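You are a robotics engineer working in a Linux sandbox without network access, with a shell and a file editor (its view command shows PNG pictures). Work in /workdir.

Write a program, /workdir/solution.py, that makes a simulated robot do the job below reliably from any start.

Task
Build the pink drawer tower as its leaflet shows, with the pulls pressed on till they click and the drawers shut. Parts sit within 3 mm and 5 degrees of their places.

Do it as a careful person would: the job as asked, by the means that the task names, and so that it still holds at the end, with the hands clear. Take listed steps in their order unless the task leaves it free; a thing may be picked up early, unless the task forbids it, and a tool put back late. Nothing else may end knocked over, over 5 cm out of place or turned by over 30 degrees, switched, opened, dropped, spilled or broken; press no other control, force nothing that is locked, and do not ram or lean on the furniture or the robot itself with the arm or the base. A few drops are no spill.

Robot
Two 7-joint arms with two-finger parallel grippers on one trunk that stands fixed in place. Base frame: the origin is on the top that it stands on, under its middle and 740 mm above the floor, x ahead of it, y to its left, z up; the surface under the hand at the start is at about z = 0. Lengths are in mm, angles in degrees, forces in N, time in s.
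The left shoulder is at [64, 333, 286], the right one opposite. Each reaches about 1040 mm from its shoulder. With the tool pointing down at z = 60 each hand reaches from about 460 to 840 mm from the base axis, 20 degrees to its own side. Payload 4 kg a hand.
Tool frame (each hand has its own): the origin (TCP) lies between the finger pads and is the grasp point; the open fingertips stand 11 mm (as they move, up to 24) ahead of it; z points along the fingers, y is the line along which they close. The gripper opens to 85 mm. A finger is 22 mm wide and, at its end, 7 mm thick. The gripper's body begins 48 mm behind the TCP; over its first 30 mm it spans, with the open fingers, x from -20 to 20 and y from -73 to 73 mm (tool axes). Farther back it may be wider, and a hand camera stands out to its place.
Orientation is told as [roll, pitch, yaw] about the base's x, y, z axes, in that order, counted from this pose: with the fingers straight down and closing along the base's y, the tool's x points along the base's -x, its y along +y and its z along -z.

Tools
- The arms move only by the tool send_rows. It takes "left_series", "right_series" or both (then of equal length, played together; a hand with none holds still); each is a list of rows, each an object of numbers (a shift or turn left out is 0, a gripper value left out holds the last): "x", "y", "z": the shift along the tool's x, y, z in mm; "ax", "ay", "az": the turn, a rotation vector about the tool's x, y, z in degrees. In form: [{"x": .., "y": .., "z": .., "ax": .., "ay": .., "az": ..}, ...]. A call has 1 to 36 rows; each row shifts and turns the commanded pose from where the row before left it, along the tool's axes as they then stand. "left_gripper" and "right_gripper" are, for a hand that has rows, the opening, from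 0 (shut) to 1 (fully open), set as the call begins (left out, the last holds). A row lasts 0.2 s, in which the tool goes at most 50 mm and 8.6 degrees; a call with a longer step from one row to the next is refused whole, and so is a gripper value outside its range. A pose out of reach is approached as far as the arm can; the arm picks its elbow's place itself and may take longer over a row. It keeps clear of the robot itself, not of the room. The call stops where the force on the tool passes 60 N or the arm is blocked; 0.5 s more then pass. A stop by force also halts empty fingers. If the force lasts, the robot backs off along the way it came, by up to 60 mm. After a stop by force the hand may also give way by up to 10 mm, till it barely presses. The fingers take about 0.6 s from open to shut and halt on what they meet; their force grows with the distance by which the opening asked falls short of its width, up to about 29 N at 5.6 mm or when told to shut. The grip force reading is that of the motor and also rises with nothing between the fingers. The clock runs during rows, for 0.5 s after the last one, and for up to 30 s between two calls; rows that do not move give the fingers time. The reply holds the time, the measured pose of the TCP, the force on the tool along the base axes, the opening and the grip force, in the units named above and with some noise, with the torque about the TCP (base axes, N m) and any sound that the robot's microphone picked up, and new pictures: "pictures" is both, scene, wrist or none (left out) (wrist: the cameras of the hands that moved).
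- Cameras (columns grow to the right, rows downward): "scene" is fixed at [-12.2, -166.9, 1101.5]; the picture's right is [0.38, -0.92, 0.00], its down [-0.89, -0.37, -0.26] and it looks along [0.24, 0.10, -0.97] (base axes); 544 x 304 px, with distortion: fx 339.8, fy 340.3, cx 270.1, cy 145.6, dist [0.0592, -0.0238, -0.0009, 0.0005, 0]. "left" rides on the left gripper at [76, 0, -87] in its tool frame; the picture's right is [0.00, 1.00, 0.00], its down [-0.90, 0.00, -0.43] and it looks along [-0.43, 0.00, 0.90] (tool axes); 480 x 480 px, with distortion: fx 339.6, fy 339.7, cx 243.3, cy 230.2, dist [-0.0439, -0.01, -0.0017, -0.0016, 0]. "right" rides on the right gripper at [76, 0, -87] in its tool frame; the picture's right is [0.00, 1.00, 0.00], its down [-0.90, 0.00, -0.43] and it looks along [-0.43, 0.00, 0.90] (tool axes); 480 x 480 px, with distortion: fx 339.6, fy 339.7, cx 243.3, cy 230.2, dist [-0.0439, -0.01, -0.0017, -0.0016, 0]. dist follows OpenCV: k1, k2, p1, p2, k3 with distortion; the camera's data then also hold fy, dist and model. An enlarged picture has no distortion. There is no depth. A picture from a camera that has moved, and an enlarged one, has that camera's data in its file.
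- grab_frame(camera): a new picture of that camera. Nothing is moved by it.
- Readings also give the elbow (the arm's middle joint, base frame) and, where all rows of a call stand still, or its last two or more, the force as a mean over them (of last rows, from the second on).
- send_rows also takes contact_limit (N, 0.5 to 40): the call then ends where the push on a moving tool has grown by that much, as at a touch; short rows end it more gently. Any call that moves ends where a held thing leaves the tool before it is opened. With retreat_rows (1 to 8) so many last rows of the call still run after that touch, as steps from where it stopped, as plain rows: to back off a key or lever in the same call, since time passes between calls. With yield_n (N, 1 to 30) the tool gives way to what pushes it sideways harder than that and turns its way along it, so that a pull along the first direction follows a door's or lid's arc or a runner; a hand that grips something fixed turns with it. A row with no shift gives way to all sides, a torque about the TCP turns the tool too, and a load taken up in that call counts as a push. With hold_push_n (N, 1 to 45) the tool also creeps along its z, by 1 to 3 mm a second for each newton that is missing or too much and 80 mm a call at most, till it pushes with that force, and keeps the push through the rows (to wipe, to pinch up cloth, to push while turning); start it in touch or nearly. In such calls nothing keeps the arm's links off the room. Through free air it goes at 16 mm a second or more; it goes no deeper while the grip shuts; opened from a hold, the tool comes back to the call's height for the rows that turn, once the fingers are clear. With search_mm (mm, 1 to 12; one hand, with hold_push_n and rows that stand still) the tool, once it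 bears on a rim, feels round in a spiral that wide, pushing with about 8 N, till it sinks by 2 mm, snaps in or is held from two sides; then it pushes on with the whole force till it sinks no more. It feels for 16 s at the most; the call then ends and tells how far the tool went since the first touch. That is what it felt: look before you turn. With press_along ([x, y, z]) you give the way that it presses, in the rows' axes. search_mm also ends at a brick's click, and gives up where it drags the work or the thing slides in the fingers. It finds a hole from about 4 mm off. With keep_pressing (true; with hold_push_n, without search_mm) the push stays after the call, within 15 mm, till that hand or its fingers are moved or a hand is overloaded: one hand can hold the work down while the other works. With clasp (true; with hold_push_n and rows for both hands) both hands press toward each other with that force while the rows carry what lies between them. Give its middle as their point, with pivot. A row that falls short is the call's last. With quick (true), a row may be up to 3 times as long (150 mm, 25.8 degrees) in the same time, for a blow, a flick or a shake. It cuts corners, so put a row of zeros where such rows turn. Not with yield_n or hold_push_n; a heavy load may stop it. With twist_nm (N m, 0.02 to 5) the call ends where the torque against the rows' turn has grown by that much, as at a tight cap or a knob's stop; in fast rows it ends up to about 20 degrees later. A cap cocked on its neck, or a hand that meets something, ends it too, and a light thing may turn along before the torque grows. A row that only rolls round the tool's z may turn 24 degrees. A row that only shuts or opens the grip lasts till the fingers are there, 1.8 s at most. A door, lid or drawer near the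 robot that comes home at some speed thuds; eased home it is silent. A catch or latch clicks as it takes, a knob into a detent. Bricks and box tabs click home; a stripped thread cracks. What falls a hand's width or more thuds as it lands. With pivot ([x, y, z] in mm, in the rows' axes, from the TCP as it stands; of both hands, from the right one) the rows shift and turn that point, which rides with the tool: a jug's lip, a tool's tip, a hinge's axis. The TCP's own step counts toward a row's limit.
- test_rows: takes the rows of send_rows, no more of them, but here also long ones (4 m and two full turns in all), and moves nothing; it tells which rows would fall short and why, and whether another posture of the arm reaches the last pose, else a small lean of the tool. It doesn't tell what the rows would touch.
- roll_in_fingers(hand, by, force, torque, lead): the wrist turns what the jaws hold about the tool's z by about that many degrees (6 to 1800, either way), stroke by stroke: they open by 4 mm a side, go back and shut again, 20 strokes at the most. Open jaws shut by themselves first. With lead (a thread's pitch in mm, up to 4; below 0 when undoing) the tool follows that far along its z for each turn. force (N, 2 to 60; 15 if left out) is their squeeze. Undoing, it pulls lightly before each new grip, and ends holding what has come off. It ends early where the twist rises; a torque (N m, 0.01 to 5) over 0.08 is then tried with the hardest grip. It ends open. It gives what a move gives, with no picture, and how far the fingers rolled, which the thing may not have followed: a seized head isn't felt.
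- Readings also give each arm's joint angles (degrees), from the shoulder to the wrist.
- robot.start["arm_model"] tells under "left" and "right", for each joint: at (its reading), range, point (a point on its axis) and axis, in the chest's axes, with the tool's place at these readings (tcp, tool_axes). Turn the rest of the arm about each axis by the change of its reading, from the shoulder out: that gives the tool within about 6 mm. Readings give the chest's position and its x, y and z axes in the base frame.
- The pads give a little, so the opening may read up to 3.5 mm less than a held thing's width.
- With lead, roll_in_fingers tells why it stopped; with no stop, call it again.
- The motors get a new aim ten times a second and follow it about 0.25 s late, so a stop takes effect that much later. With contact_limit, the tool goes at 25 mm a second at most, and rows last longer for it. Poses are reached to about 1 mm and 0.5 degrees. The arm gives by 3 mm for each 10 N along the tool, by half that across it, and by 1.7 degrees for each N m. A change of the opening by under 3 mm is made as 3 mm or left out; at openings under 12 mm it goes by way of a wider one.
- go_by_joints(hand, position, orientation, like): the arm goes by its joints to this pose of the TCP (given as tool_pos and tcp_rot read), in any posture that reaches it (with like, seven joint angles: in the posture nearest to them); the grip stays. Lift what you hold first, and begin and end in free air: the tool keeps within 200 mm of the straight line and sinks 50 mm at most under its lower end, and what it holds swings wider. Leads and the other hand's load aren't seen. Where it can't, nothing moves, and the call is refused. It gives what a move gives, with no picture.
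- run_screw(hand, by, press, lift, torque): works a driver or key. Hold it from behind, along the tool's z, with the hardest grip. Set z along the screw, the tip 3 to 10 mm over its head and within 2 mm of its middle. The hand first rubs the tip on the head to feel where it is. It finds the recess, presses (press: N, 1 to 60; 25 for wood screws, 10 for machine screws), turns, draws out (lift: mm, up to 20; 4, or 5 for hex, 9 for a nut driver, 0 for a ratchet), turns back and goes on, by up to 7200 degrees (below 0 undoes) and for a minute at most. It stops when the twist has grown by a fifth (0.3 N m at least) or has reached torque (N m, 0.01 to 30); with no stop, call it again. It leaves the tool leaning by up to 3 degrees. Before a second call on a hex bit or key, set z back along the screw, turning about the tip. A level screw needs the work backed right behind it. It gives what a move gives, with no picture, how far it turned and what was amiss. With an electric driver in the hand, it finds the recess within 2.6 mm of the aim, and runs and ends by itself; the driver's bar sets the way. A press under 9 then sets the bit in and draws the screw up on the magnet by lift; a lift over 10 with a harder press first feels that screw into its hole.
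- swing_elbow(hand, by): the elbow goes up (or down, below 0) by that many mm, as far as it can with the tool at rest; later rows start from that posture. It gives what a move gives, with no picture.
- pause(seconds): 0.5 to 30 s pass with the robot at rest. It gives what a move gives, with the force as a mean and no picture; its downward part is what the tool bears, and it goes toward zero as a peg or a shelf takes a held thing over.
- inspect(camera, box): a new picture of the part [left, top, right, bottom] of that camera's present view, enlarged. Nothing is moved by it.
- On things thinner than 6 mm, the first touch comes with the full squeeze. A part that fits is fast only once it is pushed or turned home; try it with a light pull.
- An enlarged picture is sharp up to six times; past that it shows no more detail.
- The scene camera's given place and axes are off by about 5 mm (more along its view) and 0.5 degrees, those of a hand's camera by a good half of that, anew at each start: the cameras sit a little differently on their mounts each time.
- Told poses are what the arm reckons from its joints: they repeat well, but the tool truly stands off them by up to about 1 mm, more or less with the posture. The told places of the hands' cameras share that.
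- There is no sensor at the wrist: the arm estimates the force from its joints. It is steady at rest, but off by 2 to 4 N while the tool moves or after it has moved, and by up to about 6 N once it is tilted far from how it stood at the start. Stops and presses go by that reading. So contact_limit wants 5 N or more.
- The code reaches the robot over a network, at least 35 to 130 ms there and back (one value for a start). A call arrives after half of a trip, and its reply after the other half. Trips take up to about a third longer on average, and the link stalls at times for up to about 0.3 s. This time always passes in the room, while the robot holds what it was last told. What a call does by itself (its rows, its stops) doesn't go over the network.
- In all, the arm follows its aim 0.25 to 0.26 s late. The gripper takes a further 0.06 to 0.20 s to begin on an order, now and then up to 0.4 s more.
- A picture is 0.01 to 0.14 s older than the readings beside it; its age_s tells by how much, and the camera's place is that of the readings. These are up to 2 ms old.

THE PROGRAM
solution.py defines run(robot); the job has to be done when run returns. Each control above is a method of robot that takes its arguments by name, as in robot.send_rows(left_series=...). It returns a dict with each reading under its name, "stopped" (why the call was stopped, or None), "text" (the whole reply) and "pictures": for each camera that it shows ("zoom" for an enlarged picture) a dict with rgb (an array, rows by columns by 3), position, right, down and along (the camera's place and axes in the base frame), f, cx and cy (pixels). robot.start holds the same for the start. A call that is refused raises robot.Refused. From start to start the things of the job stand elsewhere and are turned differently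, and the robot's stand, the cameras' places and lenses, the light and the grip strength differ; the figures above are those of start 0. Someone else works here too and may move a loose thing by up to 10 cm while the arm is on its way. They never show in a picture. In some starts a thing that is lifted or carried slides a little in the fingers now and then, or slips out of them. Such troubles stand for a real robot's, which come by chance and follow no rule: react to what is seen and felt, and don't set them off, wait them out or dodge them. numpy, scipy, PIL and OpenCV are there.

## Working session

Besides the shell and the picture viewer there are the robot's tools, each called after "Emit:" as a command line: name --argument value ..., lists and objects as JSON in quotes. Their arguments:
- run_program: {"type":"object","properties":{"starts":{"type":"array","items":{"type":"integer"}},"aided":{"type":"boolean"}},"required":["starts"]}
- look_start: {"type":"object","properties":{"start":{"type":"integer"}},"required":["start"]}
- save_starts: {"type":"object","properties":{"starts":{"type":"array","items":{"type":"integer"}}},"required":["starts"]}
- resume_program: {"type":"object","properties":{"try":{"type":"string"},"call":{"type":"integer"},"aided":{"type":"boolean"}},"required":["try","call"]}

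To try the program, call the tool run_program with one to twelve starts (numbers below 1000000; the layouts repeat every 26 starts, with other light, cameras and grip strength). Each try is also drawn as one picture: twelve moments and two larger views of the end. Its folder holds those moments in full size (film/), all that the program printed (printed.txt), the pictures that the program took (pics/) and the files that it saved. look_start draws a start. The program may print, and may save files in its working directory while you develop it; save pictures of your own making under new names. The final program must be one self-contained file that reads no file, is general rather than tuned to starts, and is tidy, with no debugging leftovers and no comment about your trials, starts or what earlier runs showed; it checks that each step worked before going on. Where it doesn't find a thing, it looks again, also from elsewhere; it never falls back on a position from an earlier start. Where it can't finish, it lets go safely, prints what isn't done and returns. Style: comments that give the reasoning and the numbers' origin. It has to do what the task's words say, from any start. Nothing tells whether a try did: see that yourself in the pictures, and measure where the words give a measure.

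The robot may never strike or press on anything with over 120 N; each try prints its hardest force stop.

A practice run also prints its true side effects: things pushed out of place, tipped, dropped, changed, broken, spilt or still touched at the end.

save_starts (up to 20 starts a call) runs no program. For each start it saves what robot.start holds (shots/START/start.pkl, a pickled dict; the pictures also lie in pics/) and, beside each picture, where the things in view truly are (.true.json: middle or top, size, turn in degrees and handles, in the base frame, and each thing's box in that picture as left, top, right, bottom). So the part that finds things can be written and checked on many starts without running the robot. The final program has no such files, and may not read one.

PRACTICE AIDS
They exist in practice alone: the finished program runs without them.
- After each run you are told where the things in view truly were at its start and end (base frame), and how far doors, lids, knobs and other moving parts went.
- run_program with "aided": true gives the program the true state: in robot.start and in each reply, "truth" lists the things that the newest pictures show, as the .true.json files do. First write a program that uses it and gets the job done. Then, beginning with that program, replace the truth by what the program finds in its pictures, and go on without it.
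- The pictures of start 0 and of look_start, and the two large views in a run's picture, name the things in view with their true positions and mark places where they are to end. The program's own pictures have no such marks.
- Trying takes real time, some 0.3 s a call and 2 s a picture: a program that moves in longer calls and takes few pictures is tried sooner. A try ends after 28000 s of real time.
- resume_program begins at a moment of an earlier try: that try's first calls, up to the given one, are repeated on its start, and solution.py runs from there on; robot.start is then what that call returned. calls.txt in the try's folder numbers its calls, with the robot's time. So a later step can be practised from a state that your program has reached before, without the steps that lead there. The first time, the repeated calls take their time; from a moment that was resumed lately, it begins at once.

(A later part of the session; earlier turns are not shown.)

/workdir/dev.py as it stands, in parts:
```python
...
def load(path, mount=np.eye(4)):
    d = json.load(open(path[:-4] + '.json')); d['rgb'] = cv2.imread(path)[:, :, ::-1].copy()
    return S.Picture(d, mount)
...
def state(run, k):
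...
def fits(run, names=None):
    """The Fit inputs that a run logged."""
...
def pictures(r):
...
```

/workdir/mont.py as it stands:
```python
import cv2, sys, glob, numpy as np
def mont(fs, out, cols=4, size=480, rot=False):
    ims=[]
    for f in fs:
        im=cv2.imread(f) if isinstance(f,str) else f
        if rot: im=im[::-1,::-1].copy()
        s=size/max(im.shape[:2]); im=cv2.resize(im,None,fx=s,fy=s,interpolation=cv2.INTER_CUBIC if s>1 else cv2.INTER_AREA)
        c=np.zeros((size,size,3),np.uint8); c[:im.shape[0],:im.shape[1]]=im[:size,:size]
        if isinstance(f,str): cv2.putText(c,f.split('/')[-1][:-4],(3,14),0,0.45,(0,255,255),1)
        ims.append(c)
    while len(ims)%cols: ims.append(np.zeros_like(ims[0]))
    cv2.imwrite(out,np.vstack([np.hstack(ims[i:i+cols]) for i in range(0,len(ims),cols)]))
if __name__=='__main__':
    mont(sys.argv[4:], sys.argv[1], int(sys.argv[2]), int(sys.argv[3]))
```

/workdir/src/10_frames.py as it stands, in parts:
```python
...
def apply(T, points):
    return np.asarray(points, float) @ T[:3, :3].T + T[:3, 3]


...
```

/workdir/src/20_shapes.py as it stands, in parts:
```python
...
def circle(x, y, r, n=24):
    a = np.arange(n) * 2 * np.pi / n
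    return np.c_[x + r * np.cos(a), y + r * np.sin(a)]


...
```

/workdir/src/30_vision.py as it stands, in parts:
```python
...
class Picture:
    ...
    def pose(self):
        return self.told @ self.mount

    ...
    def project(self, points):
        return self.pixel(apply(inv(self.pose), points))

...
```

View /workdir/tmp/m.png

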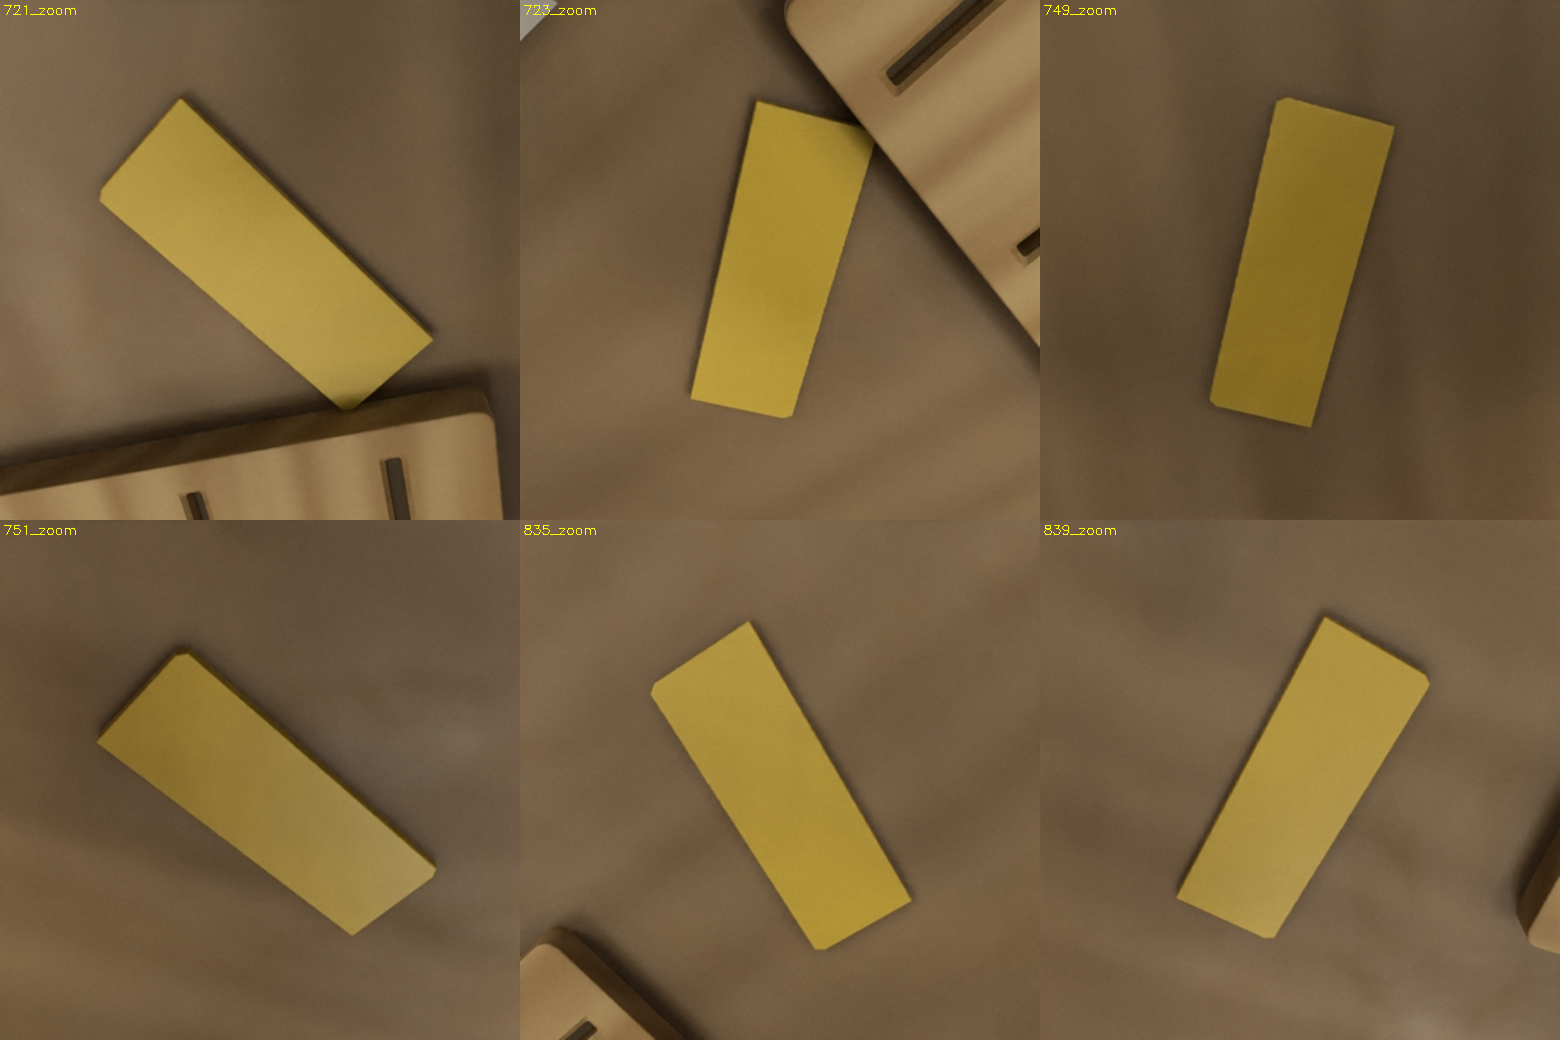

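```bash
cd /workdir && cat src/30_vision.py
```

```text
# ------------------------------------------------------------------ pictures

COLOURS = ['pink', 'white', 'yellow', 'teal', 'board']
WOOD = np.array([0.18, -0.27], np.float32)  # the table's log(red / green) and log(blue / green) in neutral light


def ramp(value, low, high):
    return np.clip((value - low) / (high - low), 0, 1)


def disc(radius):
    return cv2.getStructuringElement(cv2.MORPH_ELLIPSE, (2 * int(round(radius)) + 1,) * 2)


def fill(image, points, value):
    cv2.fillConvexPoly(image, cv2.convexHull(np.int32(16 * points)), float(value), shift=4)


def sample(image, uv):
    """Bilinear values of an image at an array of (column, row) places."""
    flat_uv = np.ascontiguousarray(uv, np.float32).reshape(-1, 2)
    count = len(flat_uv)
    grid = np.resize(flat_uv, (count // 1024 + 1, 1024, 2))
    values = cv2.remap(image, grid, None, cv2.INTER_LINEAR, borderMode=cv2.BORDER_REPLICATE)
    return values.reshape(-1, *image.shape[2:])[:count].reshape(uv.shape[:-1] + image.shape[2:])


class Picture:
    """A picture with its camera; `blinds` are (pose, boxes) of the robot's parts that stand in the view."""

    def __init__(self, data, mount=np.eye(4), blinds=()):
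        self.told = np.eye(4)
        axes = np.c_[data['right'], data['down'], data['along']]
        self.told[:3, :3], self.told[:3, 3] = Rotation.from_matrix(axes).as_matrix(), data['position']
        self.mount, self.blinds = mount, list(blinds)
        self.f = np.array([data['f'], data.get('fy', data['f'])])
        self.centre = np.array([data['cx'], data['cy']])
        self.dist = np.asarray(data.get('dist', np.zeros(5)), float)
        self.rgb = np.asarray(data['rgb'])
        self.size = np.array(self.rgb.shape[1::-1])
        self._cache = {}

    @property
    def pose(self):
        return self.told @ self.mount

    def halved(self):
        """The picture at half the size and with half the grain."""
        small = copy.copy(self)
        small.rgb, small._cache = cv2.resize(self.rgb, None, fx=0.5, fy=0.5, interpolation=cv2.INTER_AREA), {}
        small.f, small.centre, small.size = self.f / 2, (self.centre - 0.5) / 2, np.array(small.rgb.shape[1::-1])
        return small

    def pixel(self, local):
        """Pixels of points given in the camera's own frame."""
        xy = local[..., :2] / np.maximum(local[..., 2:], 1e-3)
        xy = np.clip(xy, -1.5, 1.5)  # the lens model folds back far outside the view
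        x, y = xy[..., 0], xy[..., 1]
        k1, k2, p1, p2, k3 = self.dist
        r2 = x * x + y * y
        radial = 1 + r2 * (k1 + r2 * (k2 + r2 * k3))
        xy = np.stack([x * radial + 2 * p1 * x * y + p2 * (r2 + 2 * x * x),
                       y * radial + p1 * (r2 + 2 * y * y) + 2 * p2 * x * y], -1)
        return xy * self.f + self.centre

    def project(self, points):
        return self.pixel(apply(inv(self.pose), points))

    def within(self, uv, margin=0.0):
        return np.all((uv >= margin) & (uv <= self.size - 1 - margin), axis=-1)

    def ray(self, uv):
        K = np.array([[self.f[0], 0, self.centre[0]], [0, self.f[1], self.centre[1]], [0, 0, 1]])
        xy = cv2.undistortPoints(np.reshape(uv, (-1, 1, 2)).astype(float), K, self.dist).reshape(np.shape(uv))
        return unit(np.concatenate([xy, np.ones(xy.shape[:-1] + (1,))], -1) @ self.pose[:3, :3].T)

    def on_level(self, uv, z):
        ray, eye = self.ray(uv), self.pose[:3, 3]
        return eye + ray * ((z - eye[2]) / np.minimum(ray[..., 2:], -1e-3))

    def _kept(self, key, make):
        if key not in self._cache:
            self._cache[key] = make()
        return self._cache[key]

    def logs(self):
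        """Logarithms of the colours: shade and exposure then only add a constant."""
        return np.log(cv2.GaussianBlur(self.rgb.astype(np.float32), (0, 0), 0.8) + 6)

    def channels(self):
        """Brightness and two colour differences, in which edges are measured."""
        mix = np.array([[0.33, 0.33, 0.33], [0.5, -1.0, 0.5], [0.7, 0.0, -0.7]], np.float32)
        return self._kept('channels', lambda: self.logs() @ mix.T)

    def tints(self):
        """Redness and blueness, counted from the table's, which takes out the camera's colour cast."""
        def make():
            r, g, b = np.moveaxis(self.logs(), -1, 0)
            tints, wood = np.stack([r - g, b - g], -1), WOOD
            for reach in (0.16, 0.1):
                table = tints[::4, ::4][(norm(tints[::4, ::4] - wood) < reach) & (g[::4, ::4] > 3.3)]
                if len(table) > 500:
                    wood = np.median(table, axis=0)
            return np.moveaxis(tints - wood, -1, 0)
        return self._kept('tints', make)

    def colour(self, name):
        """How surely each pixel has a colour, from 0 to 1. Counted from the table, white lies at (-0.19, 0.26),
        pink at (0.25, 0.3), or (0.3, 0) where the table lights it, teal beyond (-0.5, 0.2) and yellow beyond (0, -0.45)."""
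        def make():
            red, blue = self.tints()
            if name == 'pink':
                return ramp(blue + 0.8 * red, 0.13, 0.25) * ramp(red, -0.12, -0.02)
            if name == 'teal':
                return ramp(red, -0.35, -0.55) * ramp(blue, -0.05, 0.08)
            if name == 'yellow':
                return cv2.dilate(ramp(blue, -0.17, -0.32) * ramp(red, 0.35, 0.22), disc(1))  # glare pales a divider's narrow top
            if name == 'white':
                return ramp(blue, 0.09, 0.18) * ramp(red, 0.0, -0.1) * ramp(red, -0.45, -0.3)
            if name == 'board':
                return ramp(blue, 0.09, 0.05) * ramp(abs(red), 0.2, 0.12)
            return ramp(abs(blue), 0.13, 0.07) * ramp(abs(red + 0.3 * blue), 0.08, 0.04)
        return self._kept(name, lambda: make().astype(np.float32))

    def open_view(self):
        """1 where no part of the robot stands in the view."""
        def make():
            mask, back = np.ones(self.rgb.shape[:2], np.uint8), inv(self.pose)
            for pose, boxes in self.blinds:
                for box in boxes:
                    local = apply(back @ pose, skin([box], 40))
                    local = local[local[:, 2] > 0.3 * norm(local)]
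                    if len(local) > 2:
                        cv2.fillConvexPoly(mask, cv2.convexHull(np.int32(self.pixel(local))), 0)
            return cv2.erode(mask, np.ones((13, 13), np.uint8), borderValue=1).astype(np.float32)
        return self._kept('open', make)

    def shows(self, points, margin=2.0):
        """The pixels of points, and which of them are in plain view."""
        local = apply(inv(self.pose), points)
        uv = self.pixel(local)
        return uv, self.within(uv, margin) & (local[..., 2] > 0) & (sample(self.open_view(), uv) > 0.5)

    def ground(self, level, corner, cells, cell):
        """The pixels of a level grid (rows along y), and a weight that is 1 for a view straight down and 0 for none.
        Only every fourth cell is worked out; those between follow smoothly."""
        coarse = -(-np.asarray(cells) // 4)
        ticks = [corner[k] + cell * (4 * np.arange(coarse[k]) + 1.5) for k in (0, 1)]
        grid = np.stack(np.meshgrid(*ticks, [level]), -1)[:, :, 0]
        local = apply(inv(self.pose), grid)
        steep = np.maximum(unit(self.pose[:3, 3] - grid)[..., 2], 0) ** 8 * (local[..., 2] > 0.5 * norm(local))
        uv, steep = (cv2.resize(np.float32(a), None, fx=4, fy=4)[:cells[1], :cells[0]] for a in (self.pixel(local), steep))
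        return uv, steep * cv2.remap(self.open_view(), uv, None, cv2.INTER_NEAREST)

    def edges(self):
        """How surely each pixel lies on an edge, from 0 to 1, and the direction across that edge."""
        def make():
            gx, gy = (cv2.Sobel(self.channels(), cv2.CV_32F, *d, scale=1 / 8) for d in ((1, 0), (0, 1)))
            xx, yy, xy = dot(gx, gx), dot(gy, gy), dot(gx, gy)
            size = np.sqrt(xx + yy)
            ridge = size >= 0.7 * cv2.dilate(size, np.ones((3, 3), np.uint8))
            return ridge * size / (size + 0.03), 0.5 * np.arctan2(2 * xy, xx - yy)
        return self._kept('edges', make)

    def edge_maps(self, blur):
        """For 8 directions: how near each pixel is to an edge that runs across that direction."""
        def make():
            strength, across = self.edges()
            reach = cv2.getStructuringElement(cv2.MORPH_ELLIPSE, (2 * blur + 1,) * 2)
            return np.stack([cv2.GaussianBlur(cv2.dilate(strength * np.cos(across - a) ** 8, reach), (0, 0), 0.6 * blur)
                             for a in np.float32(np.arange(8) * np.pi / 8)])
        return self._kept(('edges', blur), make)


def reconcile(pictures, colour, spot, reach):
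    """The tool stands up to a millimetre off its reading, differently in each posture. That shows across the plane of two
    lines of sight, where a patch of colour at the `spot` has to begin and end alike in both pictures.
    Their cameras are moved till it does."""
    eyes = [picture.pose[:3, 3] - spot for picture in pictures]
    across, ticks, lags = unit(np.cross(*eyes)), np.arange(-reach, reach, 0.2), np.arange(-15, 16)
    grid = spot + ticks[:, None, None] * across + ticks[::4, None] * unit(eyes[0] - eyes[1])
    widths = (sample(picture.colour(colour), picture.project(grid)).sum(1) for picture in pictures)
    first, second = (ndimage.gaussian_filter1d(np.minimum(width, 4), 2, order=1) for width in widths)
    lag = max(lags, key=lambda k: (0.3 + first @ np.roll(second, k)) * np.exp(-0.5 * (k / 15) ** 2))
    for picture, share in zip(pictures, (-0.1, 0.1)):
        picture.told = shift(*share * lag * across) @ picture.told


def hidden(points, eye, solids, grow=0.0):
    """Which points have one of the solids, (pose, boxes) each, between them and the eye."""
    out = np.zeros(len(points), bool)
    for pose, boxes in solids:
        back = inv(pose)
        start = np.float32(apply(back, points).T[:, None])
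        step = np.float32(apply(back, eye)[:, None, None]) - start + np.float32(1e-12)
        a, b = ((np.float32(side.T[..., None]) - start) / step for side in (boxes[:, 0] - grow, boxes[:, 1] + grow))
        enter, leave = np.minimum(a, b).max(0), np.maximum(a, b).min(0)
        out |= ((enter < leave) & (leave > 0) & (enter < 1)).any(0)
    return out


class Outline:
    """The edge points of a group of parts that one picture should show.
    `members` are (shape, pose within the group); `others` are solids that may hide them."""

    def __init__(self, members, pose, picture, others=()):
        self.picture = picture
        eye = picture.pose[:3, 3]
        own = [(pose @ place, shape.boxes) for shape, place in members]
        found = []
        for shape, place in members:
            e, T = shape.edges, pose @ place
            point, tangent, n1, n2 = apply(T, e[:, :3]), *(e[:, k:k + 3] @ T[:3, :3].T for k in (3, 6, 9))
            view = unit(eye - point)
            f1, f2 = dot(n1, view), dot(n2, view)
            contour = (f1 > 0) != (f2 > 0)
            # On a bevel the contour lies where the view grazes it, and a crease in its middle.
            out = unit(np.where(contour[:, None], n1 * abs(f2)[:, None] + n2 * abs(f1)[:, None], n1 + n2))
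            point = point + e[:, 12:13] * (out - (n1 + n2) / (1 + dot(n1, n2))[:, None])
            keep = contour | ((f1 > 0) & (e[:, 13] == 0))
            keep &= picture.within(picture.project(point), 3) & (abs(dot(tangent, view)) < 0.985)
            rows = np.c_[point, tangent, out, contour, e[:, 14] * norm(np.cross(tangent, view)),
                         np.full(len(e), COLOURS.index(shape.colour))]
            found.append(rows[keep])
        rows = np.vstack(found)
        rows = rows[~hidden(rows[:, :3] + 0.5 * rows[:, 6:9], eye, own, -0.1)]
        rows = rows[~hidden(rows[:, :3] + 0.8 * unit(eye - rows[:, :3]), eye, others, 0.2)]
        rows = rows[~hidden(rows[:, :3], eye, picture.blinds, 1.0)]
        world = rows[:, :3]
        self.points, self.contour, self.length = apply(inv(pose), world), rows[:, 9] > 0, rows[:, 10]
        self.colours = rows[:, 11].astype(int)
        self.uv = picture.project(world)
        along = unit(picture.project(world + 0.1 * rows[:, 3:6]) - self.uv)
        normal = np.c_[along[:, 1], -along[:, 0]]
        outward = dot(picture.project(world + 0.1 * rows[:, 6:9]) - self.uv, normal) >= 0
        self.normal = np.where(outward[:, None], normal, -normal)
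        self.scale = picture.f[0] / norm(world - eye)  # pixels to the mm
        # Edges that fall within two pixels of each other share one edge in the picture.
        gaps, reach = np.float32(self.uv[:, None] - self.uv), 2.5 * self.scale
        across, lengthwise = dot(gaps, np.float32(self.normal)), dot(gaps, np.float32(along))
        crowd = (np.exp(-0.125 * across ** 2) * np.maximum(1 - abs(lengthwise) / np.float32(reach), 0)).T @ self.length / 2.5
        self.weight = self.length * np.where(self.contour, 1.0, 0.6) / np.maximum(crowd, 1) ** 1.5
        # Errors of neighbouring points go together: 20 mm of edge count as one reading good to 0.15 mm or half a pixel.
        self.firmness = self.weight / 20 / (0.5 ** 2 + (0.15 * self.scale) ** 2)

    def colour_at(self, uv):
        """The colour map of each point's own part, at places shaped (..., points, 2)."""
        return sum((self.colours == k) * sample(self.picture.colour(COLOURS[k]), uv) for k in np.unique(self.colours))

    def flow(self, pose, axes):
        """Pixels that each point moves for each of the six small motions in the frame `axes`."""
        local = apply(inv(axes) @ pose, self.points)
        steps = [0 * local] + [e + 0 * local for e in np.eye(3)] + [local @ np.radians(np.cross(e, np.eye(3))) for e in np.eye(3)]
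        uv = self.picture.project(apply(axes, local + 0.01 * np.array(steps)))
        return np.moveaxis(uv[1:] - uv[0], 0, -1) / 0.01

    def gradient(self, pose, axes):
        """The same across each point's edge."""
        return np.einsum('nd,ndk->nk', self.normal, self.flow(pose, axes))

    def peaks(self, reach):
        """Offsets along each point's normal, and how much each looks like this edge."""
        steps = np.arange(-reach - 1, reach + 1.01, 0.5)
        uv = self.uv + steps[:, None, None] * self.normal
        side = np.c_[-self.normal[:, 1], self.normal[:, 0]]
        profile = sum(sample(self.picture.channels(), uv + k * side) for k in (-1.5, 0, 1.5)) / 3
        slope = norm(profile[2:] - profile[:-2])
        left, mid, right = slope[:-2], slope[1:-1], slope[2:]
        offset = steps[2:-2, None] + 0.25 * (left - right) / np.minimum(left - 2 * mid + right, -1e-6)
        uv = uv[2:-2]
        inner, outer = self.colour_at(uv - 2.5 * self.normal), self.colour_at(uv + 2.5 * self.normal)
        # A contour has the part's colour inside and counts more with another outside; a crease has it on both sides.
        # Light from the neighbours tints a part, so the wrong colour only weakens an edge.
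        fits = np.where(self.contour, inner * (1 - 0.35 * outer), np.sqrt(inner * outer))
        strength = mid ** 2 / (mid ** 2 + 0.02 ** 2) * (0.6 + 0.4 * mid / (mid + 0.1))  # the grain makes slopes of up to 0.02
        return offset, np.where((mid > left) & (mid >= right), strength * (1 + fits) / 2, 0.0), fits


def sweep(members, pose, pictures, others, axes, spans, count):
    """The best few poses on a grid: `spans` gives (reach, step) for some of the six motions in the frame `axes`."""
    ticks = [np.arange(-int(r / s), int(r / s) + 1) * s for r, s in spans.values()]
    grid = np.array(list(itertools.product(*ticks)))
    score = np.zeros(len(grid))
    for picture in pictures:
        o = Outline(members, pose, picture, others)
        if len(o.uv) < 8:
            continue
        flow = o.flow(pose, axes)[:, :, list(spans)]
        J = np.einsum('nd,ndk->nk', o.normal, flow) * [s for _, s in spans.values()]
        pixels_a_step, say = np.median(abs(J).sum(1)), leverage(J, o.firmness, 0.1 * np.eye(len(spans)))
        weight = 0.3 * o.weight + 0.7 * say / say.sum() * o.weight.sum()
        maps = picture.edge_maps(int(np.clip(round(0.4 * pixels_a_step), 1, 4)))
        bins = np.round(np.arctan2(o.normal[:, 1], o.normal[:, 0]) / (np.pi / 8)).astype(int) % 8
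        aside = np.float32((0.7 * o.scale + 1.5)[:, None] * o.normal)
        for part in np.array_split(np.arange(len(grid)), len(grid) // 300 + 1):
            uv = np.float32(o.uv.ravel() + grid[part] @ flow.reshape(-1, len(spans)).T).reshape(len(part), -1, 2)
            col, row = (np.clip(np.int32(uv[..., k] + 0.5), 0, picture.size[k] - 1) for k in (0, 1))
            inner, outer, edge = o.colour_at(uv - aside), o.colour_at(uv + aside), maps[bins, row, col]
            score[part] += (edge * (1 + inner) / 2 + 0.25 * o.contour * (inner - outer)) @ weight
    peaks = np.flatnonzero(score >= ndimage.maximum_filter(score.reshape([len(t) for t in ticks]), 3).ravel())
    steps = grid[peaks[np.argsort(-score[peaks])[:count]]] @ np.eye(6)[list(spans)]
    return [tidy(axes @ nudge(six) @ inv(axes) @ pose) for six in steps]


def pull_of_edges(o, width):
    """Each point's offset to its likeliest edge, the trust in it, and how well its colour fits."""
    offset, strength, colour = o.peaks(np.ceil(2.5 * width))
    likely = strength * np.exp(-0.5 * (offset / width) ** 2)
    best = likely.argmax(0), np.arange(len(o.uv))
    return offset[best], likely[best], colour[best]


def leverage(J, weights, stiffness):
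    """How much of a pose each edge point decides. The ends of a long thin part are short, but they alone fix it lengthwise."""
    return weights * dot(J @ np.linalg.inv(stiffness + J.T @ (J * weights[:, None])), J)


class Fit:
    """Moves a group of parts from the pose `start` till its edges lie on those of the pictures.
    `spread` is the doubt of `prior` in the six motions of the frame `axes`. Gives the pose, the length of edge that is `seen`,
    the share of it that was found (`match`), the `oddness` of the pose, and a `merit` by which to compare fits."""

    WIDTHS = (3.0, 3.0, 2.0, 2.0, 1.4, 1.0, 1.0, 1.0)  # how many pixels from each point its edge is looked for, round by round

    def __init__(self, members, prior, pictures, spread, others, axes, start):
        to_axes, self.pose = inv(prior) @ axes, start
        stiffness = np.diag(1 / np.square(spread))
        self.seen = self.match = self.oddness = self.merit = 0.0
        self.plain = self.colour = self.doubt = 0.0  # dev
        for width in self.WIDTHS:
            here = self.pose @ to_axes
            off, rows, self.pairs = six_of(inv(axes) @ here), [], []
            for o in (Outline(members, self.pose, picture, others) for picture in pictures):
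                if len(o.uv):
                    offset, trust, colour = pull_of_edges(o, width)
                    rows.append((o.gradient(self.pose, here), offset, trust, colour, o.weight, o.firmness))
                    self.pairs.append((o, o.uv + offset[:, None] * o.normal, trust * o.firmness))
            if not rows:
                return
            J, offset, trust, colour, weight, firmness = map(np.concatenate, zip(*rows))
            pulls = J.T * trust * firmness
            step = np.linalg.solve(stiffness + pulls @ J, pulls @ offset - stiffness @ off)
            self.pose = tidy(here @ nudge(step) @ inv(to_axes))
        self.seen, say = weight.sum(), leverage(J, 0.5 * firmness, stiffness)
        share = 0.3 * weight / self.seen + 0.7 * say / say.sum()
        self.match = trust @ share * ramp(colour @ weight / self.seen, 0.05, 0.4)
        self.oddness = off @ stiffness @ off
        self.merit = self.seen * (self.match - 0.25) - 2 * self.oddness
        self.plain, self.colour = trust @ weight / self.seen, colour @ weight / self.seen  # dev
        self.doubt = np.sqrt(np.diag(np.linalg.inv(stiffness + pulls @ J)))  # dev


merit = operator.attrgetter('merit')


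def best_fit(members, prior, pictures, spread, others, axes, spans, count=3):
    """The best of the fits from a sweep's `count` best poses and, if more than one is asked for, from the prior itself."""
    starts = sweep(members, prior, pictures, others, axes, spans, count) + [prior] * (count > 1)
    fit = max((Fit(members, prior, pictures, spread, others, axes, start) for start in starts), key=merit)
    fit.args = (members, prior, pictures, spread, others, axes, spans)  # dev
    return fit


def fit_mount(fits):
    """The camera's true place on its mount, and the pose of a plate on the table, from fits of that plate to one picture each,
    with the hand turned different ways. The mount is off by about 4 mm and 0.3 degrees."""
    mount, pose = fits[0].pairs[0][0].picture.mount, fits[0].pose
    stiffness = np.diag(1 / np.square([4, 4, 4, 0.3, 0.3, 0.3, 50, 50, 0.3, 0.1, 0.1, 20]))
    for _ in range(4):
        H, g = stiffness.copy(), -stiffness @ np.r_[six_of(mount), six_of(inv(flat(*pose[:2, 3], 0, yaw_of(pose))) @ pose)]
        for o, targets, w in (pair for fit in fits for pair in fit.pairs):
            o.picture.mount = mount
            J = np.c_[-o.gradient(pose, o.picture.pose), o.gradient(pose, pose)]
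            miss = dot(targets - o.picture.project(apply(pose, o.points)), o.normal)
            H, g = H + J.T @ (J * w[:, None]), g + J.T @ (w * miss)
        step = np.linalg.solve(H, g)
        mount, pose = mount @ nudge(step[:6]), pose @ nudge(step[6:])
    return mount, pose
```

```bash
cd /workdir && python3 - <<'E'
from dev import *
rs = [r for r in fits('033_start172', 'see_divider') if r.n in (127, 132, 152)]
rows = []
for r in rs:
    for p in pictures(r):
        k = 14
        x, z = np.meshgrid(np.arange(-40, 40, 1 / k), np.arange(30, -5, -1 / k))
        y = 1.3 * np.sign(r.pose[2, 1])
        uv = p.project(S.apply(r.pose, np.stack([x, 0 * x + y, z], -1)))
        im = cv2.remap(p.rgb[:, :, ::-1].copy(), np.float32(uv), None, cv2.INTER_CUBIC)
        for xx in (-34.5, -33, 33, 34.5):
            for zz in (0, 1.5, 23.5, 25):
                cv2.circle(im, (int((xx + 40) * k), int((30 - zz) * k)), 1, (255, 0, 0), -1)
        rows.append(np.hstack([im[:, :14 * k], im[:, -14 * k:]]))
cv2.imwrite('tmp/m.png', np.vstack([np.hstack(rows[:3]), np.hstack(rows[3:6])]))
E
```

```text
(no output)
```

View /workdir/tmp/m.png

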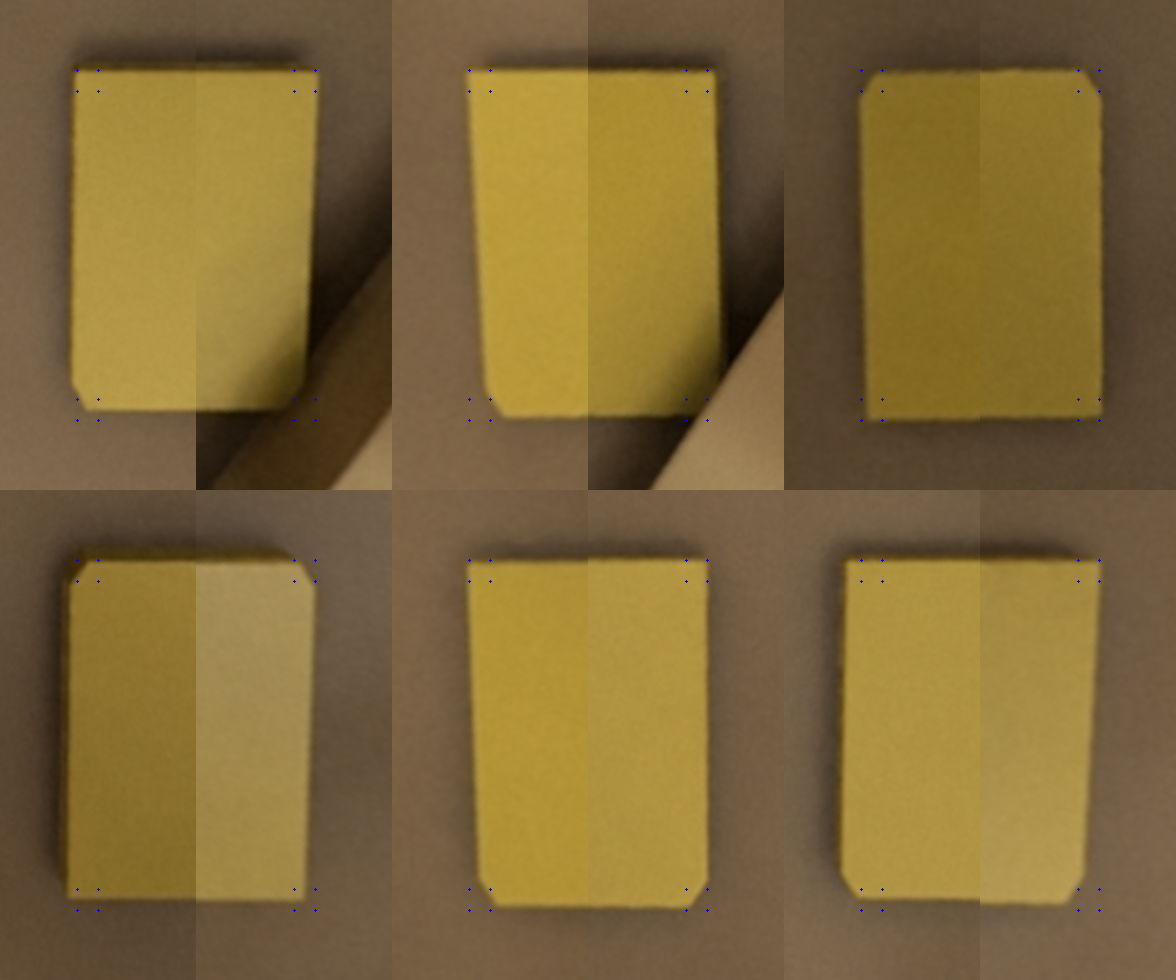

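```bash
cd /workdir && W=2500 ./sm 033_start174 16 16; cat src/90_dev.py | head -120; python3 - <<'E'
from dev import *
import mont
rs = fits('033_start174', 'any_pull')
fs = [p[0] for r in rs[:3] for p in r.pics]
print(fs)
mont.mont(fs, 'tmp/m.png', 3, 480)
E
```

```text
16: pull R w26.0 c2.87 se.51 !stopped in row 5 (right hand): the held thing left the tool; the comma! "heard: thud" <the pull slipped out of the fingers> NOTE stray 0.36 0.03 [324. 107. 48. -77. -41. 62.] se.36(f110) an.00(f111) NOTE any 14 0 [ 0.97 0.17 -0.15 193.26] 0.0 NOTE stray 0.58 0.0 [120. 362. 6. -15. -30. -41.] "right hand out of reach, approached as far as the arm can: row 3 " se.47 an.48 NOTE any 20 23 [ 0.61 -0.13 0.78 4.72] 0.0 se.60 <no pull can be brought to its place> se.60 <no pull can be brought to its place> se.59 <no pull can be brought to its place> se.61 <no pull can be brought to its place> se.59 <no pull can be brought to its place> se.51 an.57 NOTE any 24 32 [0.25 0.01 0.97 5.61] 0.0 <no pull can be brought to its place> se.49 an.50 NOTE any 27 29 [0.22 0.66 0.72 9.56] 0.0 <no pull can be brought to its place> se.48 an.48 NOTE any 27 27 [0.15 0.66 0.73 9.66] 0.0 <no pull can be brought to its place> se.48 an.44 NOTE any 27 21 [-0.25 -0.75 0.61 0.49] 0.0 <no pull can be brought to its place> se.47 an.48 NOTE any 27 28 [ 0.23 0.65 0.72 10.17] 0.0 <no pull can be brought to its place> se.46 an.45 NOTE any 26 26 [0.23 0.65 0.72 9.68] 0.0 <no pull can be brought to its place> se.49 an.47 NOTE any 29 27 [0.23 0.65 0.72 9.68] 0.0 <no pull can be brought to its place> se.48 an.48 NOTE any 28 27 [0.24 0.65 0.72 9.94] 0.0 <no pull can be brought to its place>


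import time, pickle, traceback
_T0, _LOG, _N = time.time(), [], [0, 0, 0.0]
np.set_printoptions(suppress=True, linewidth=200)

def tilt_of(T):
    return np.degrees(np.arccos(np.clip(T[2, 2], -1, 1)))

def log(*a):
    if not _LOG: _LOG.append(open('log.txt', 'w'))
    print(f'[{time.time() - _T0:4.0f} {_N[2]:5.0f}]', *a, file=_LOG[0], flush=True)

def log_call(rig, name, arguments):
    _N[0] += 1; r = rig.reply; _N[2] = r.get('t', 0)
    if len(_N) == 3: _N.append(_N[2])
    if _N[2] - _N[3] > LIMIT: log('NOTE time limit'); raise SystemExit
    hand = arguments.get('hand') or ('left' if 'left_series' in arguments else 'right')
    opts = {k: (round(v, 2) if isinstance(v, float) else v) for k, v in arguments.items() if not k.endswith('series') and k not in ('hand', 'like', 'position', 'orientation')}
    extra = {k: v for k, v in r.items() if k not in ('text', 'pictures', 'stopped', 't') and not k.startswith(('left', 'right', 'chest', 'hardest', 'stops so'))}
    log('   .', name[:5], hand[0], len(arguments.get(hand + '_series', [])), opts or '', r[hand + '_tool_pos'], r[hand + '_tcp_rot'], 'lag', np.round((rig.arms[hand == 'right'].pose - rig.arms[hand == 'right'].aim)[:3, 3], 1), 'F', r[hand + '_force'], 'w', r[hand + '_gripper_width'],
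        'q', np.round(r[hand + '_joint angles']).astype(int).tolist(), extra or '', ('STOP ' + r['stopped']) if r['stopped'] else '')
    known = ('t:', 'left_', 'right_', 'chest ')
    for line in r['text'].splitlines():
        if line.strip() and not any(k in line for k in ('joints allow', 'so far', 'row 1')) and not line.startswith(known) and line != r['stopped']: log('   TEXT', line[:300])

def log_world(world):
    for p in world.parts: log('  part', p.kind, np.round(p.pose[:3, 3], 1), round(yaw_of(p.pose), 1), round(tilt_of(p.pose), 1), round(float(getattr(p, 'match', 0)), 2))
    h = world.terrain((400, 0), 700, 2.0).heights
    v = np.interp(h, [0, 12, 50, 100, 300, 2000], [0, 50, 110, 160, 225, 255]).astype(np.uint8)
    cv2.imwrite('terrain.png', cv2.applyColorMap(np.ascontiguousarray(v.T[::-1, ::-1]), cv2.COLORMAP_TURBO)[140:590])

def log_fit(name, *fits):
    _N[1] += 1
    ims = {}
    for fit in fits:
        for o, targets, w in fit.pairs:
            p = o.picture
            im = ims.setdefault(id(p), cv2.resize(p.rgb[:, :, ::-1], None, fx=1.5, fy=1.5, interpolation=cv2.INTER_CUBIC))
            trust = w / o.firmness
            for uv, t in zip(o.uv, trust):
                cv2.circle(im, tuple(np.round(((uv + .5) * 1.5 - .5) * 8).astype(int)), 7, (0, 255, 0) if t > 0.3 else (255, 80, 0), -1, cv2.LINE_AA, 3)
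    for k, im in enumerate(ims.values()): cv2.imwrite(f'f{_N[1]:03d}_{name}{k}.jpg', im, [cv2.IMWRITE_JPEG_QUALITY, 88])
    members, prior, pictures, spread, others, axes, spans = fits[0].args
    kinds = {id(s): k for k, s in SHAPES.items()}
    pics = [(p.told, p.f, p.mount, p.blinds, p.arm.name) for p in pictures]
    pickle.dump((_N[1], name, [(kinds[id(s)], T) for s, T in members], prior, pics, spread, list(others), axes, spans, fits[0].pose), open('fits.pkl', 'ab'))
    log(f'  fit f{_N[1]:03d} {name}', *[f'match {f.match:.2f} seen {f.seen:.0f} doubt {np.round(f.doubt, 2)}' for f in fits])

class Counted:
    """Counts the robot's calls, as calls.txt does."""
    def __init__(self, robot, start, n): self._r, self.start, self.n, self.Refused = robot, start, n, robot.Refused
    def __getattr__(self, name):
        def f(**k):
            self.n += 1
            return getattr(self._r, name)(**k)
        return f

def checkpoint(job):
    w, rig = job.world, job.rig
    state = dict(parts=[(p.kind, p.pose) for p in w.parts], seats=[p.seat and (p.seat.place, w.parts.index(p.seat.host), p.seat.entry, p.seat.step) for p in w.parts], tower=[w.parts.index(p) for p in w.tower], heights=w.relief.heights,
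                 arms=[(a.mount, a.aim, a in job.pilot.parked) for a in rig.arms], n=rig.robot.n)
    pickle.dump(state, open(f'ck{len(w.tower):02d}.pkl', 'wb'))
    log(f'=== checkpoint {len(w.tower)} at call {rig.robot.n}')
    if len(w.tower) >= STOP_AT: raise SystemExit

def restore_seats(job, state):
    w = job.world
    if 'seats' in state:
        for p, s in zip(w.parts, state['seats']): p.seat = s and Seat(s[0], w.parts[s[1]], *s[2:])
    else:
        tower = w.tower
        for step, p in enumerate(tower[1:]):
            w.tower = tower[:step + 1]
            p.seat = min(job.seats(step), key=lambda s: norm(s.miss(p.pose)[3:]))
        w.tower = tower

def mishap(job, plan):
    """Drops parts on purpose: DROPS maps a step to how far along the way to its seat."""
    step = job.open_steps()[0]
    if step in DROPS and plan.seat.host:
        share, arm = DROPS.pop(step), plan.arm
        goal = job.pilot.above(arm, plan.seat.goal @ plan.grip, 60)
        path = job.pilot.route(arm, goal, job.world.terrain())
        job.pilot.make_way(arm, path); job.pilot.parked.discard(arm)
        k = max(1, int(len(path) * share))
        job.pilot.follow(arm, path[:k])
        part, arm.held = arm.held, None
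        log('    NOTE drop', part.kind, np.round(six_of(arm.pose @ arm.grasp)))
        arm.send(path[k:k + 4] or [arm.aim] * 3, opening_for(arm.width))
        part.pose, part.lost = arm.pose @ arm.grasp, True
        raise Setback('dropped on purpose')

def run(robot):
    if STATE:
        import base64, zlib
        start, state = pickle.loads(zlib.decompress(base64.b64decode(STATE)))
        start = {**start, **{k: v for k, v in robot.start.items() if k != 'pictures'}}
        job = Job(Counted(robot, start, state['n'])); w = job.world
        w.parts = [Part(*p) for p in state['parts']]; w.tower = [w.parts[k] for k in state['tower']]; w.relief.heights = state['heights']
        restore_seats(job, state)
        for a, (mount, aim, parked) in zip(job.rig.arms, state['arms']):
            a.mount, a.aim, a.told_camera = mount, aim, start['told'][a.name]
            if parked: job.pilot.parked.add(a)
    else:
        start = robot.start
        job = Job(Counted(robot, start, 0))
    small = {**start, 'pictures': {k: {**v, 'rgb': 0 * np.asarray(v['rgb'])} for k, v in start['pictures'].items()}, 'told': {a.name: a.told_camera for a in job.rig.arms}}
    import zlib
    open('start.z', 'wb').write(zlib.compress(pickle.dumps(small)))
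    try:
        if not STATE: job.prepare()
        job.build()
        job.retire()
        log('NOTE done')
    except SystemExit:
        pass
    except Exception:
        log(traceback.format_exc()); print(traceback.format_exc()[-500:])
['runs/033_start174/pics/629_zoom.png', 'runs/033_start174/pics/631_zoom.png', 'runs/033_start174/pics/644_zoom.png', 'runs/033_start174/pics/655_zoom.png', 'runs/033_start174/pics/678_zoom.png', 'runs/033_start174/pics/680_zoom.png']
```

View /workdir/tmp/m.png

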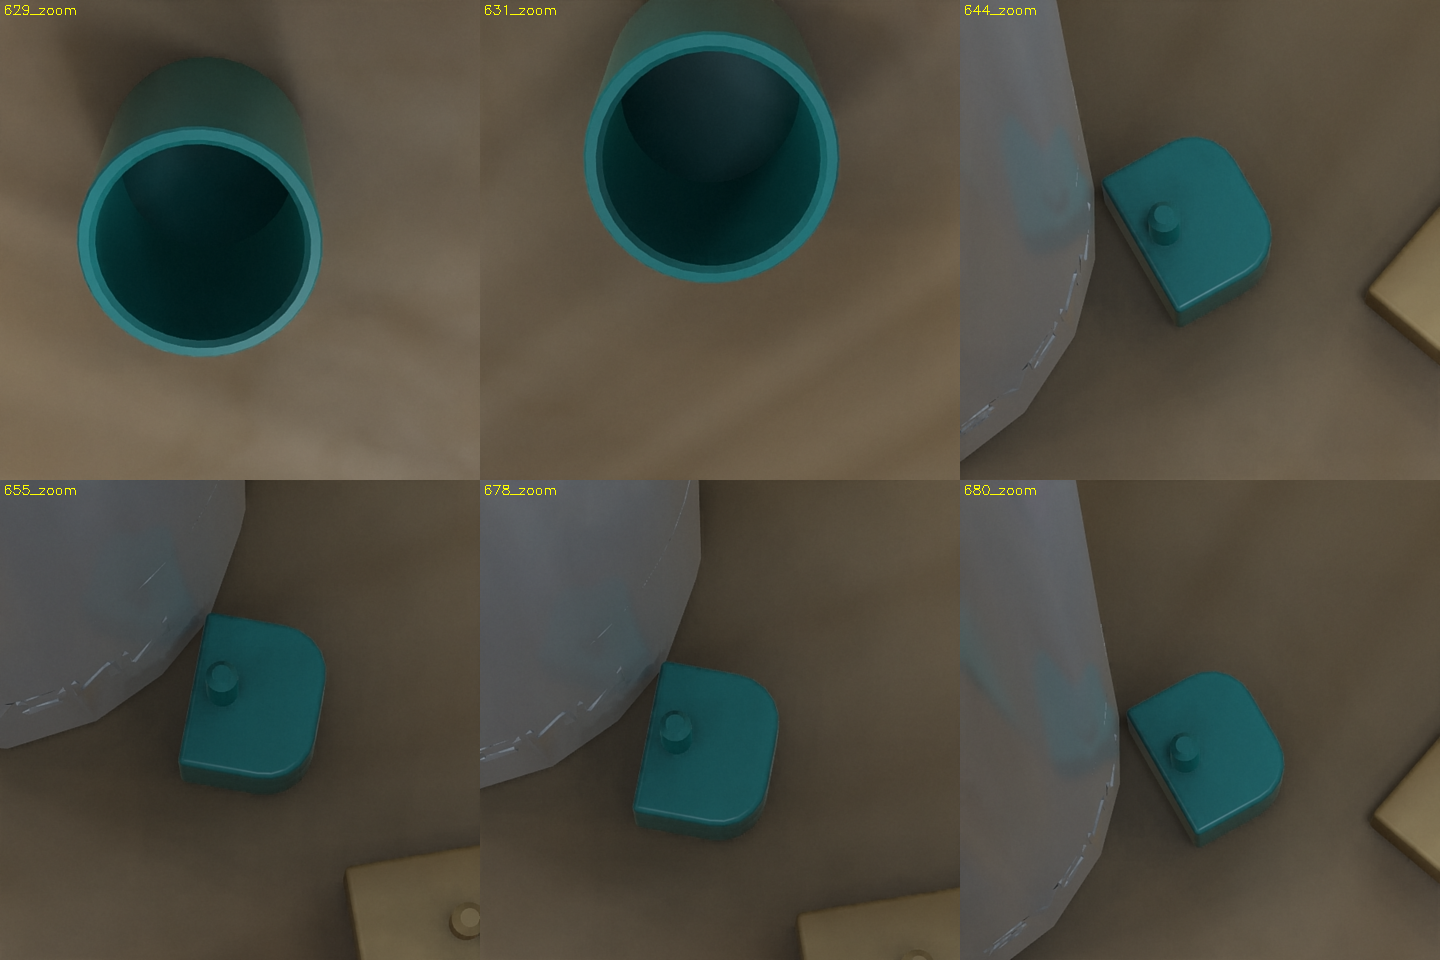

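```bash
cd /workdir && python3 - <<'E'
from dev import *
import mont
job = state('033_start174', 16)
sh = job.rig.arms[0].chain.shoulder; print(sh)
rs = fits('033_start174', 'any_pull')
ims = []
for p in pictures(rs[1]):
    im = np.clip(p.rgb[:, :, ::-1] * 1.8, 0, 255).astype(np.uint8).copy()
    for r, c in ((44, (0, 255, 0)), (48, (0, 0, 255))):
        for z in (0, 30, 60):
            for uv in p.project(np.c_[S.circle(*sh[:2], r, 120), np.full(120, z)]): cv2.circle(im, tuple(np.int32(uv)), 1, c, -1)
    ims.append(im)
    print(p.pose[:3, 3])
import glob
fs = sorted(glob.glob('runs/033_start174/pics/6[3-4]*_[lr]*.png')); print(fs)
for f in fs[:4]:
    p = load(f)
    im = np.clip(p.rgb[:, :, ::-1] * 1.8, 0, 255).astype(np.uint8).copy()
    for z in range(0, 300, 40):
        for uv in p.project(np.c_[S.circle(*sh[:2], 46, 60), np.full(60, z)]): cv2.circle(im, tuple(np.int32(uv)), 1, (0, 255, 0), -1)
    ims.append(im)
mont.mont(ims, 'tmp/m.png', 3, 480)
E
```

```text
[ 59.9 330.  285.6]
[157.22 289.33 256.93]
[193.24 331.96 256.74]
['runs/033_start174/pics/633_right.png', 'runs/033_start174/pics/635_right.png', 'runs/033_start174/pics/637_right.png', 'runs/033_start174/pics/641_right.png']
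```

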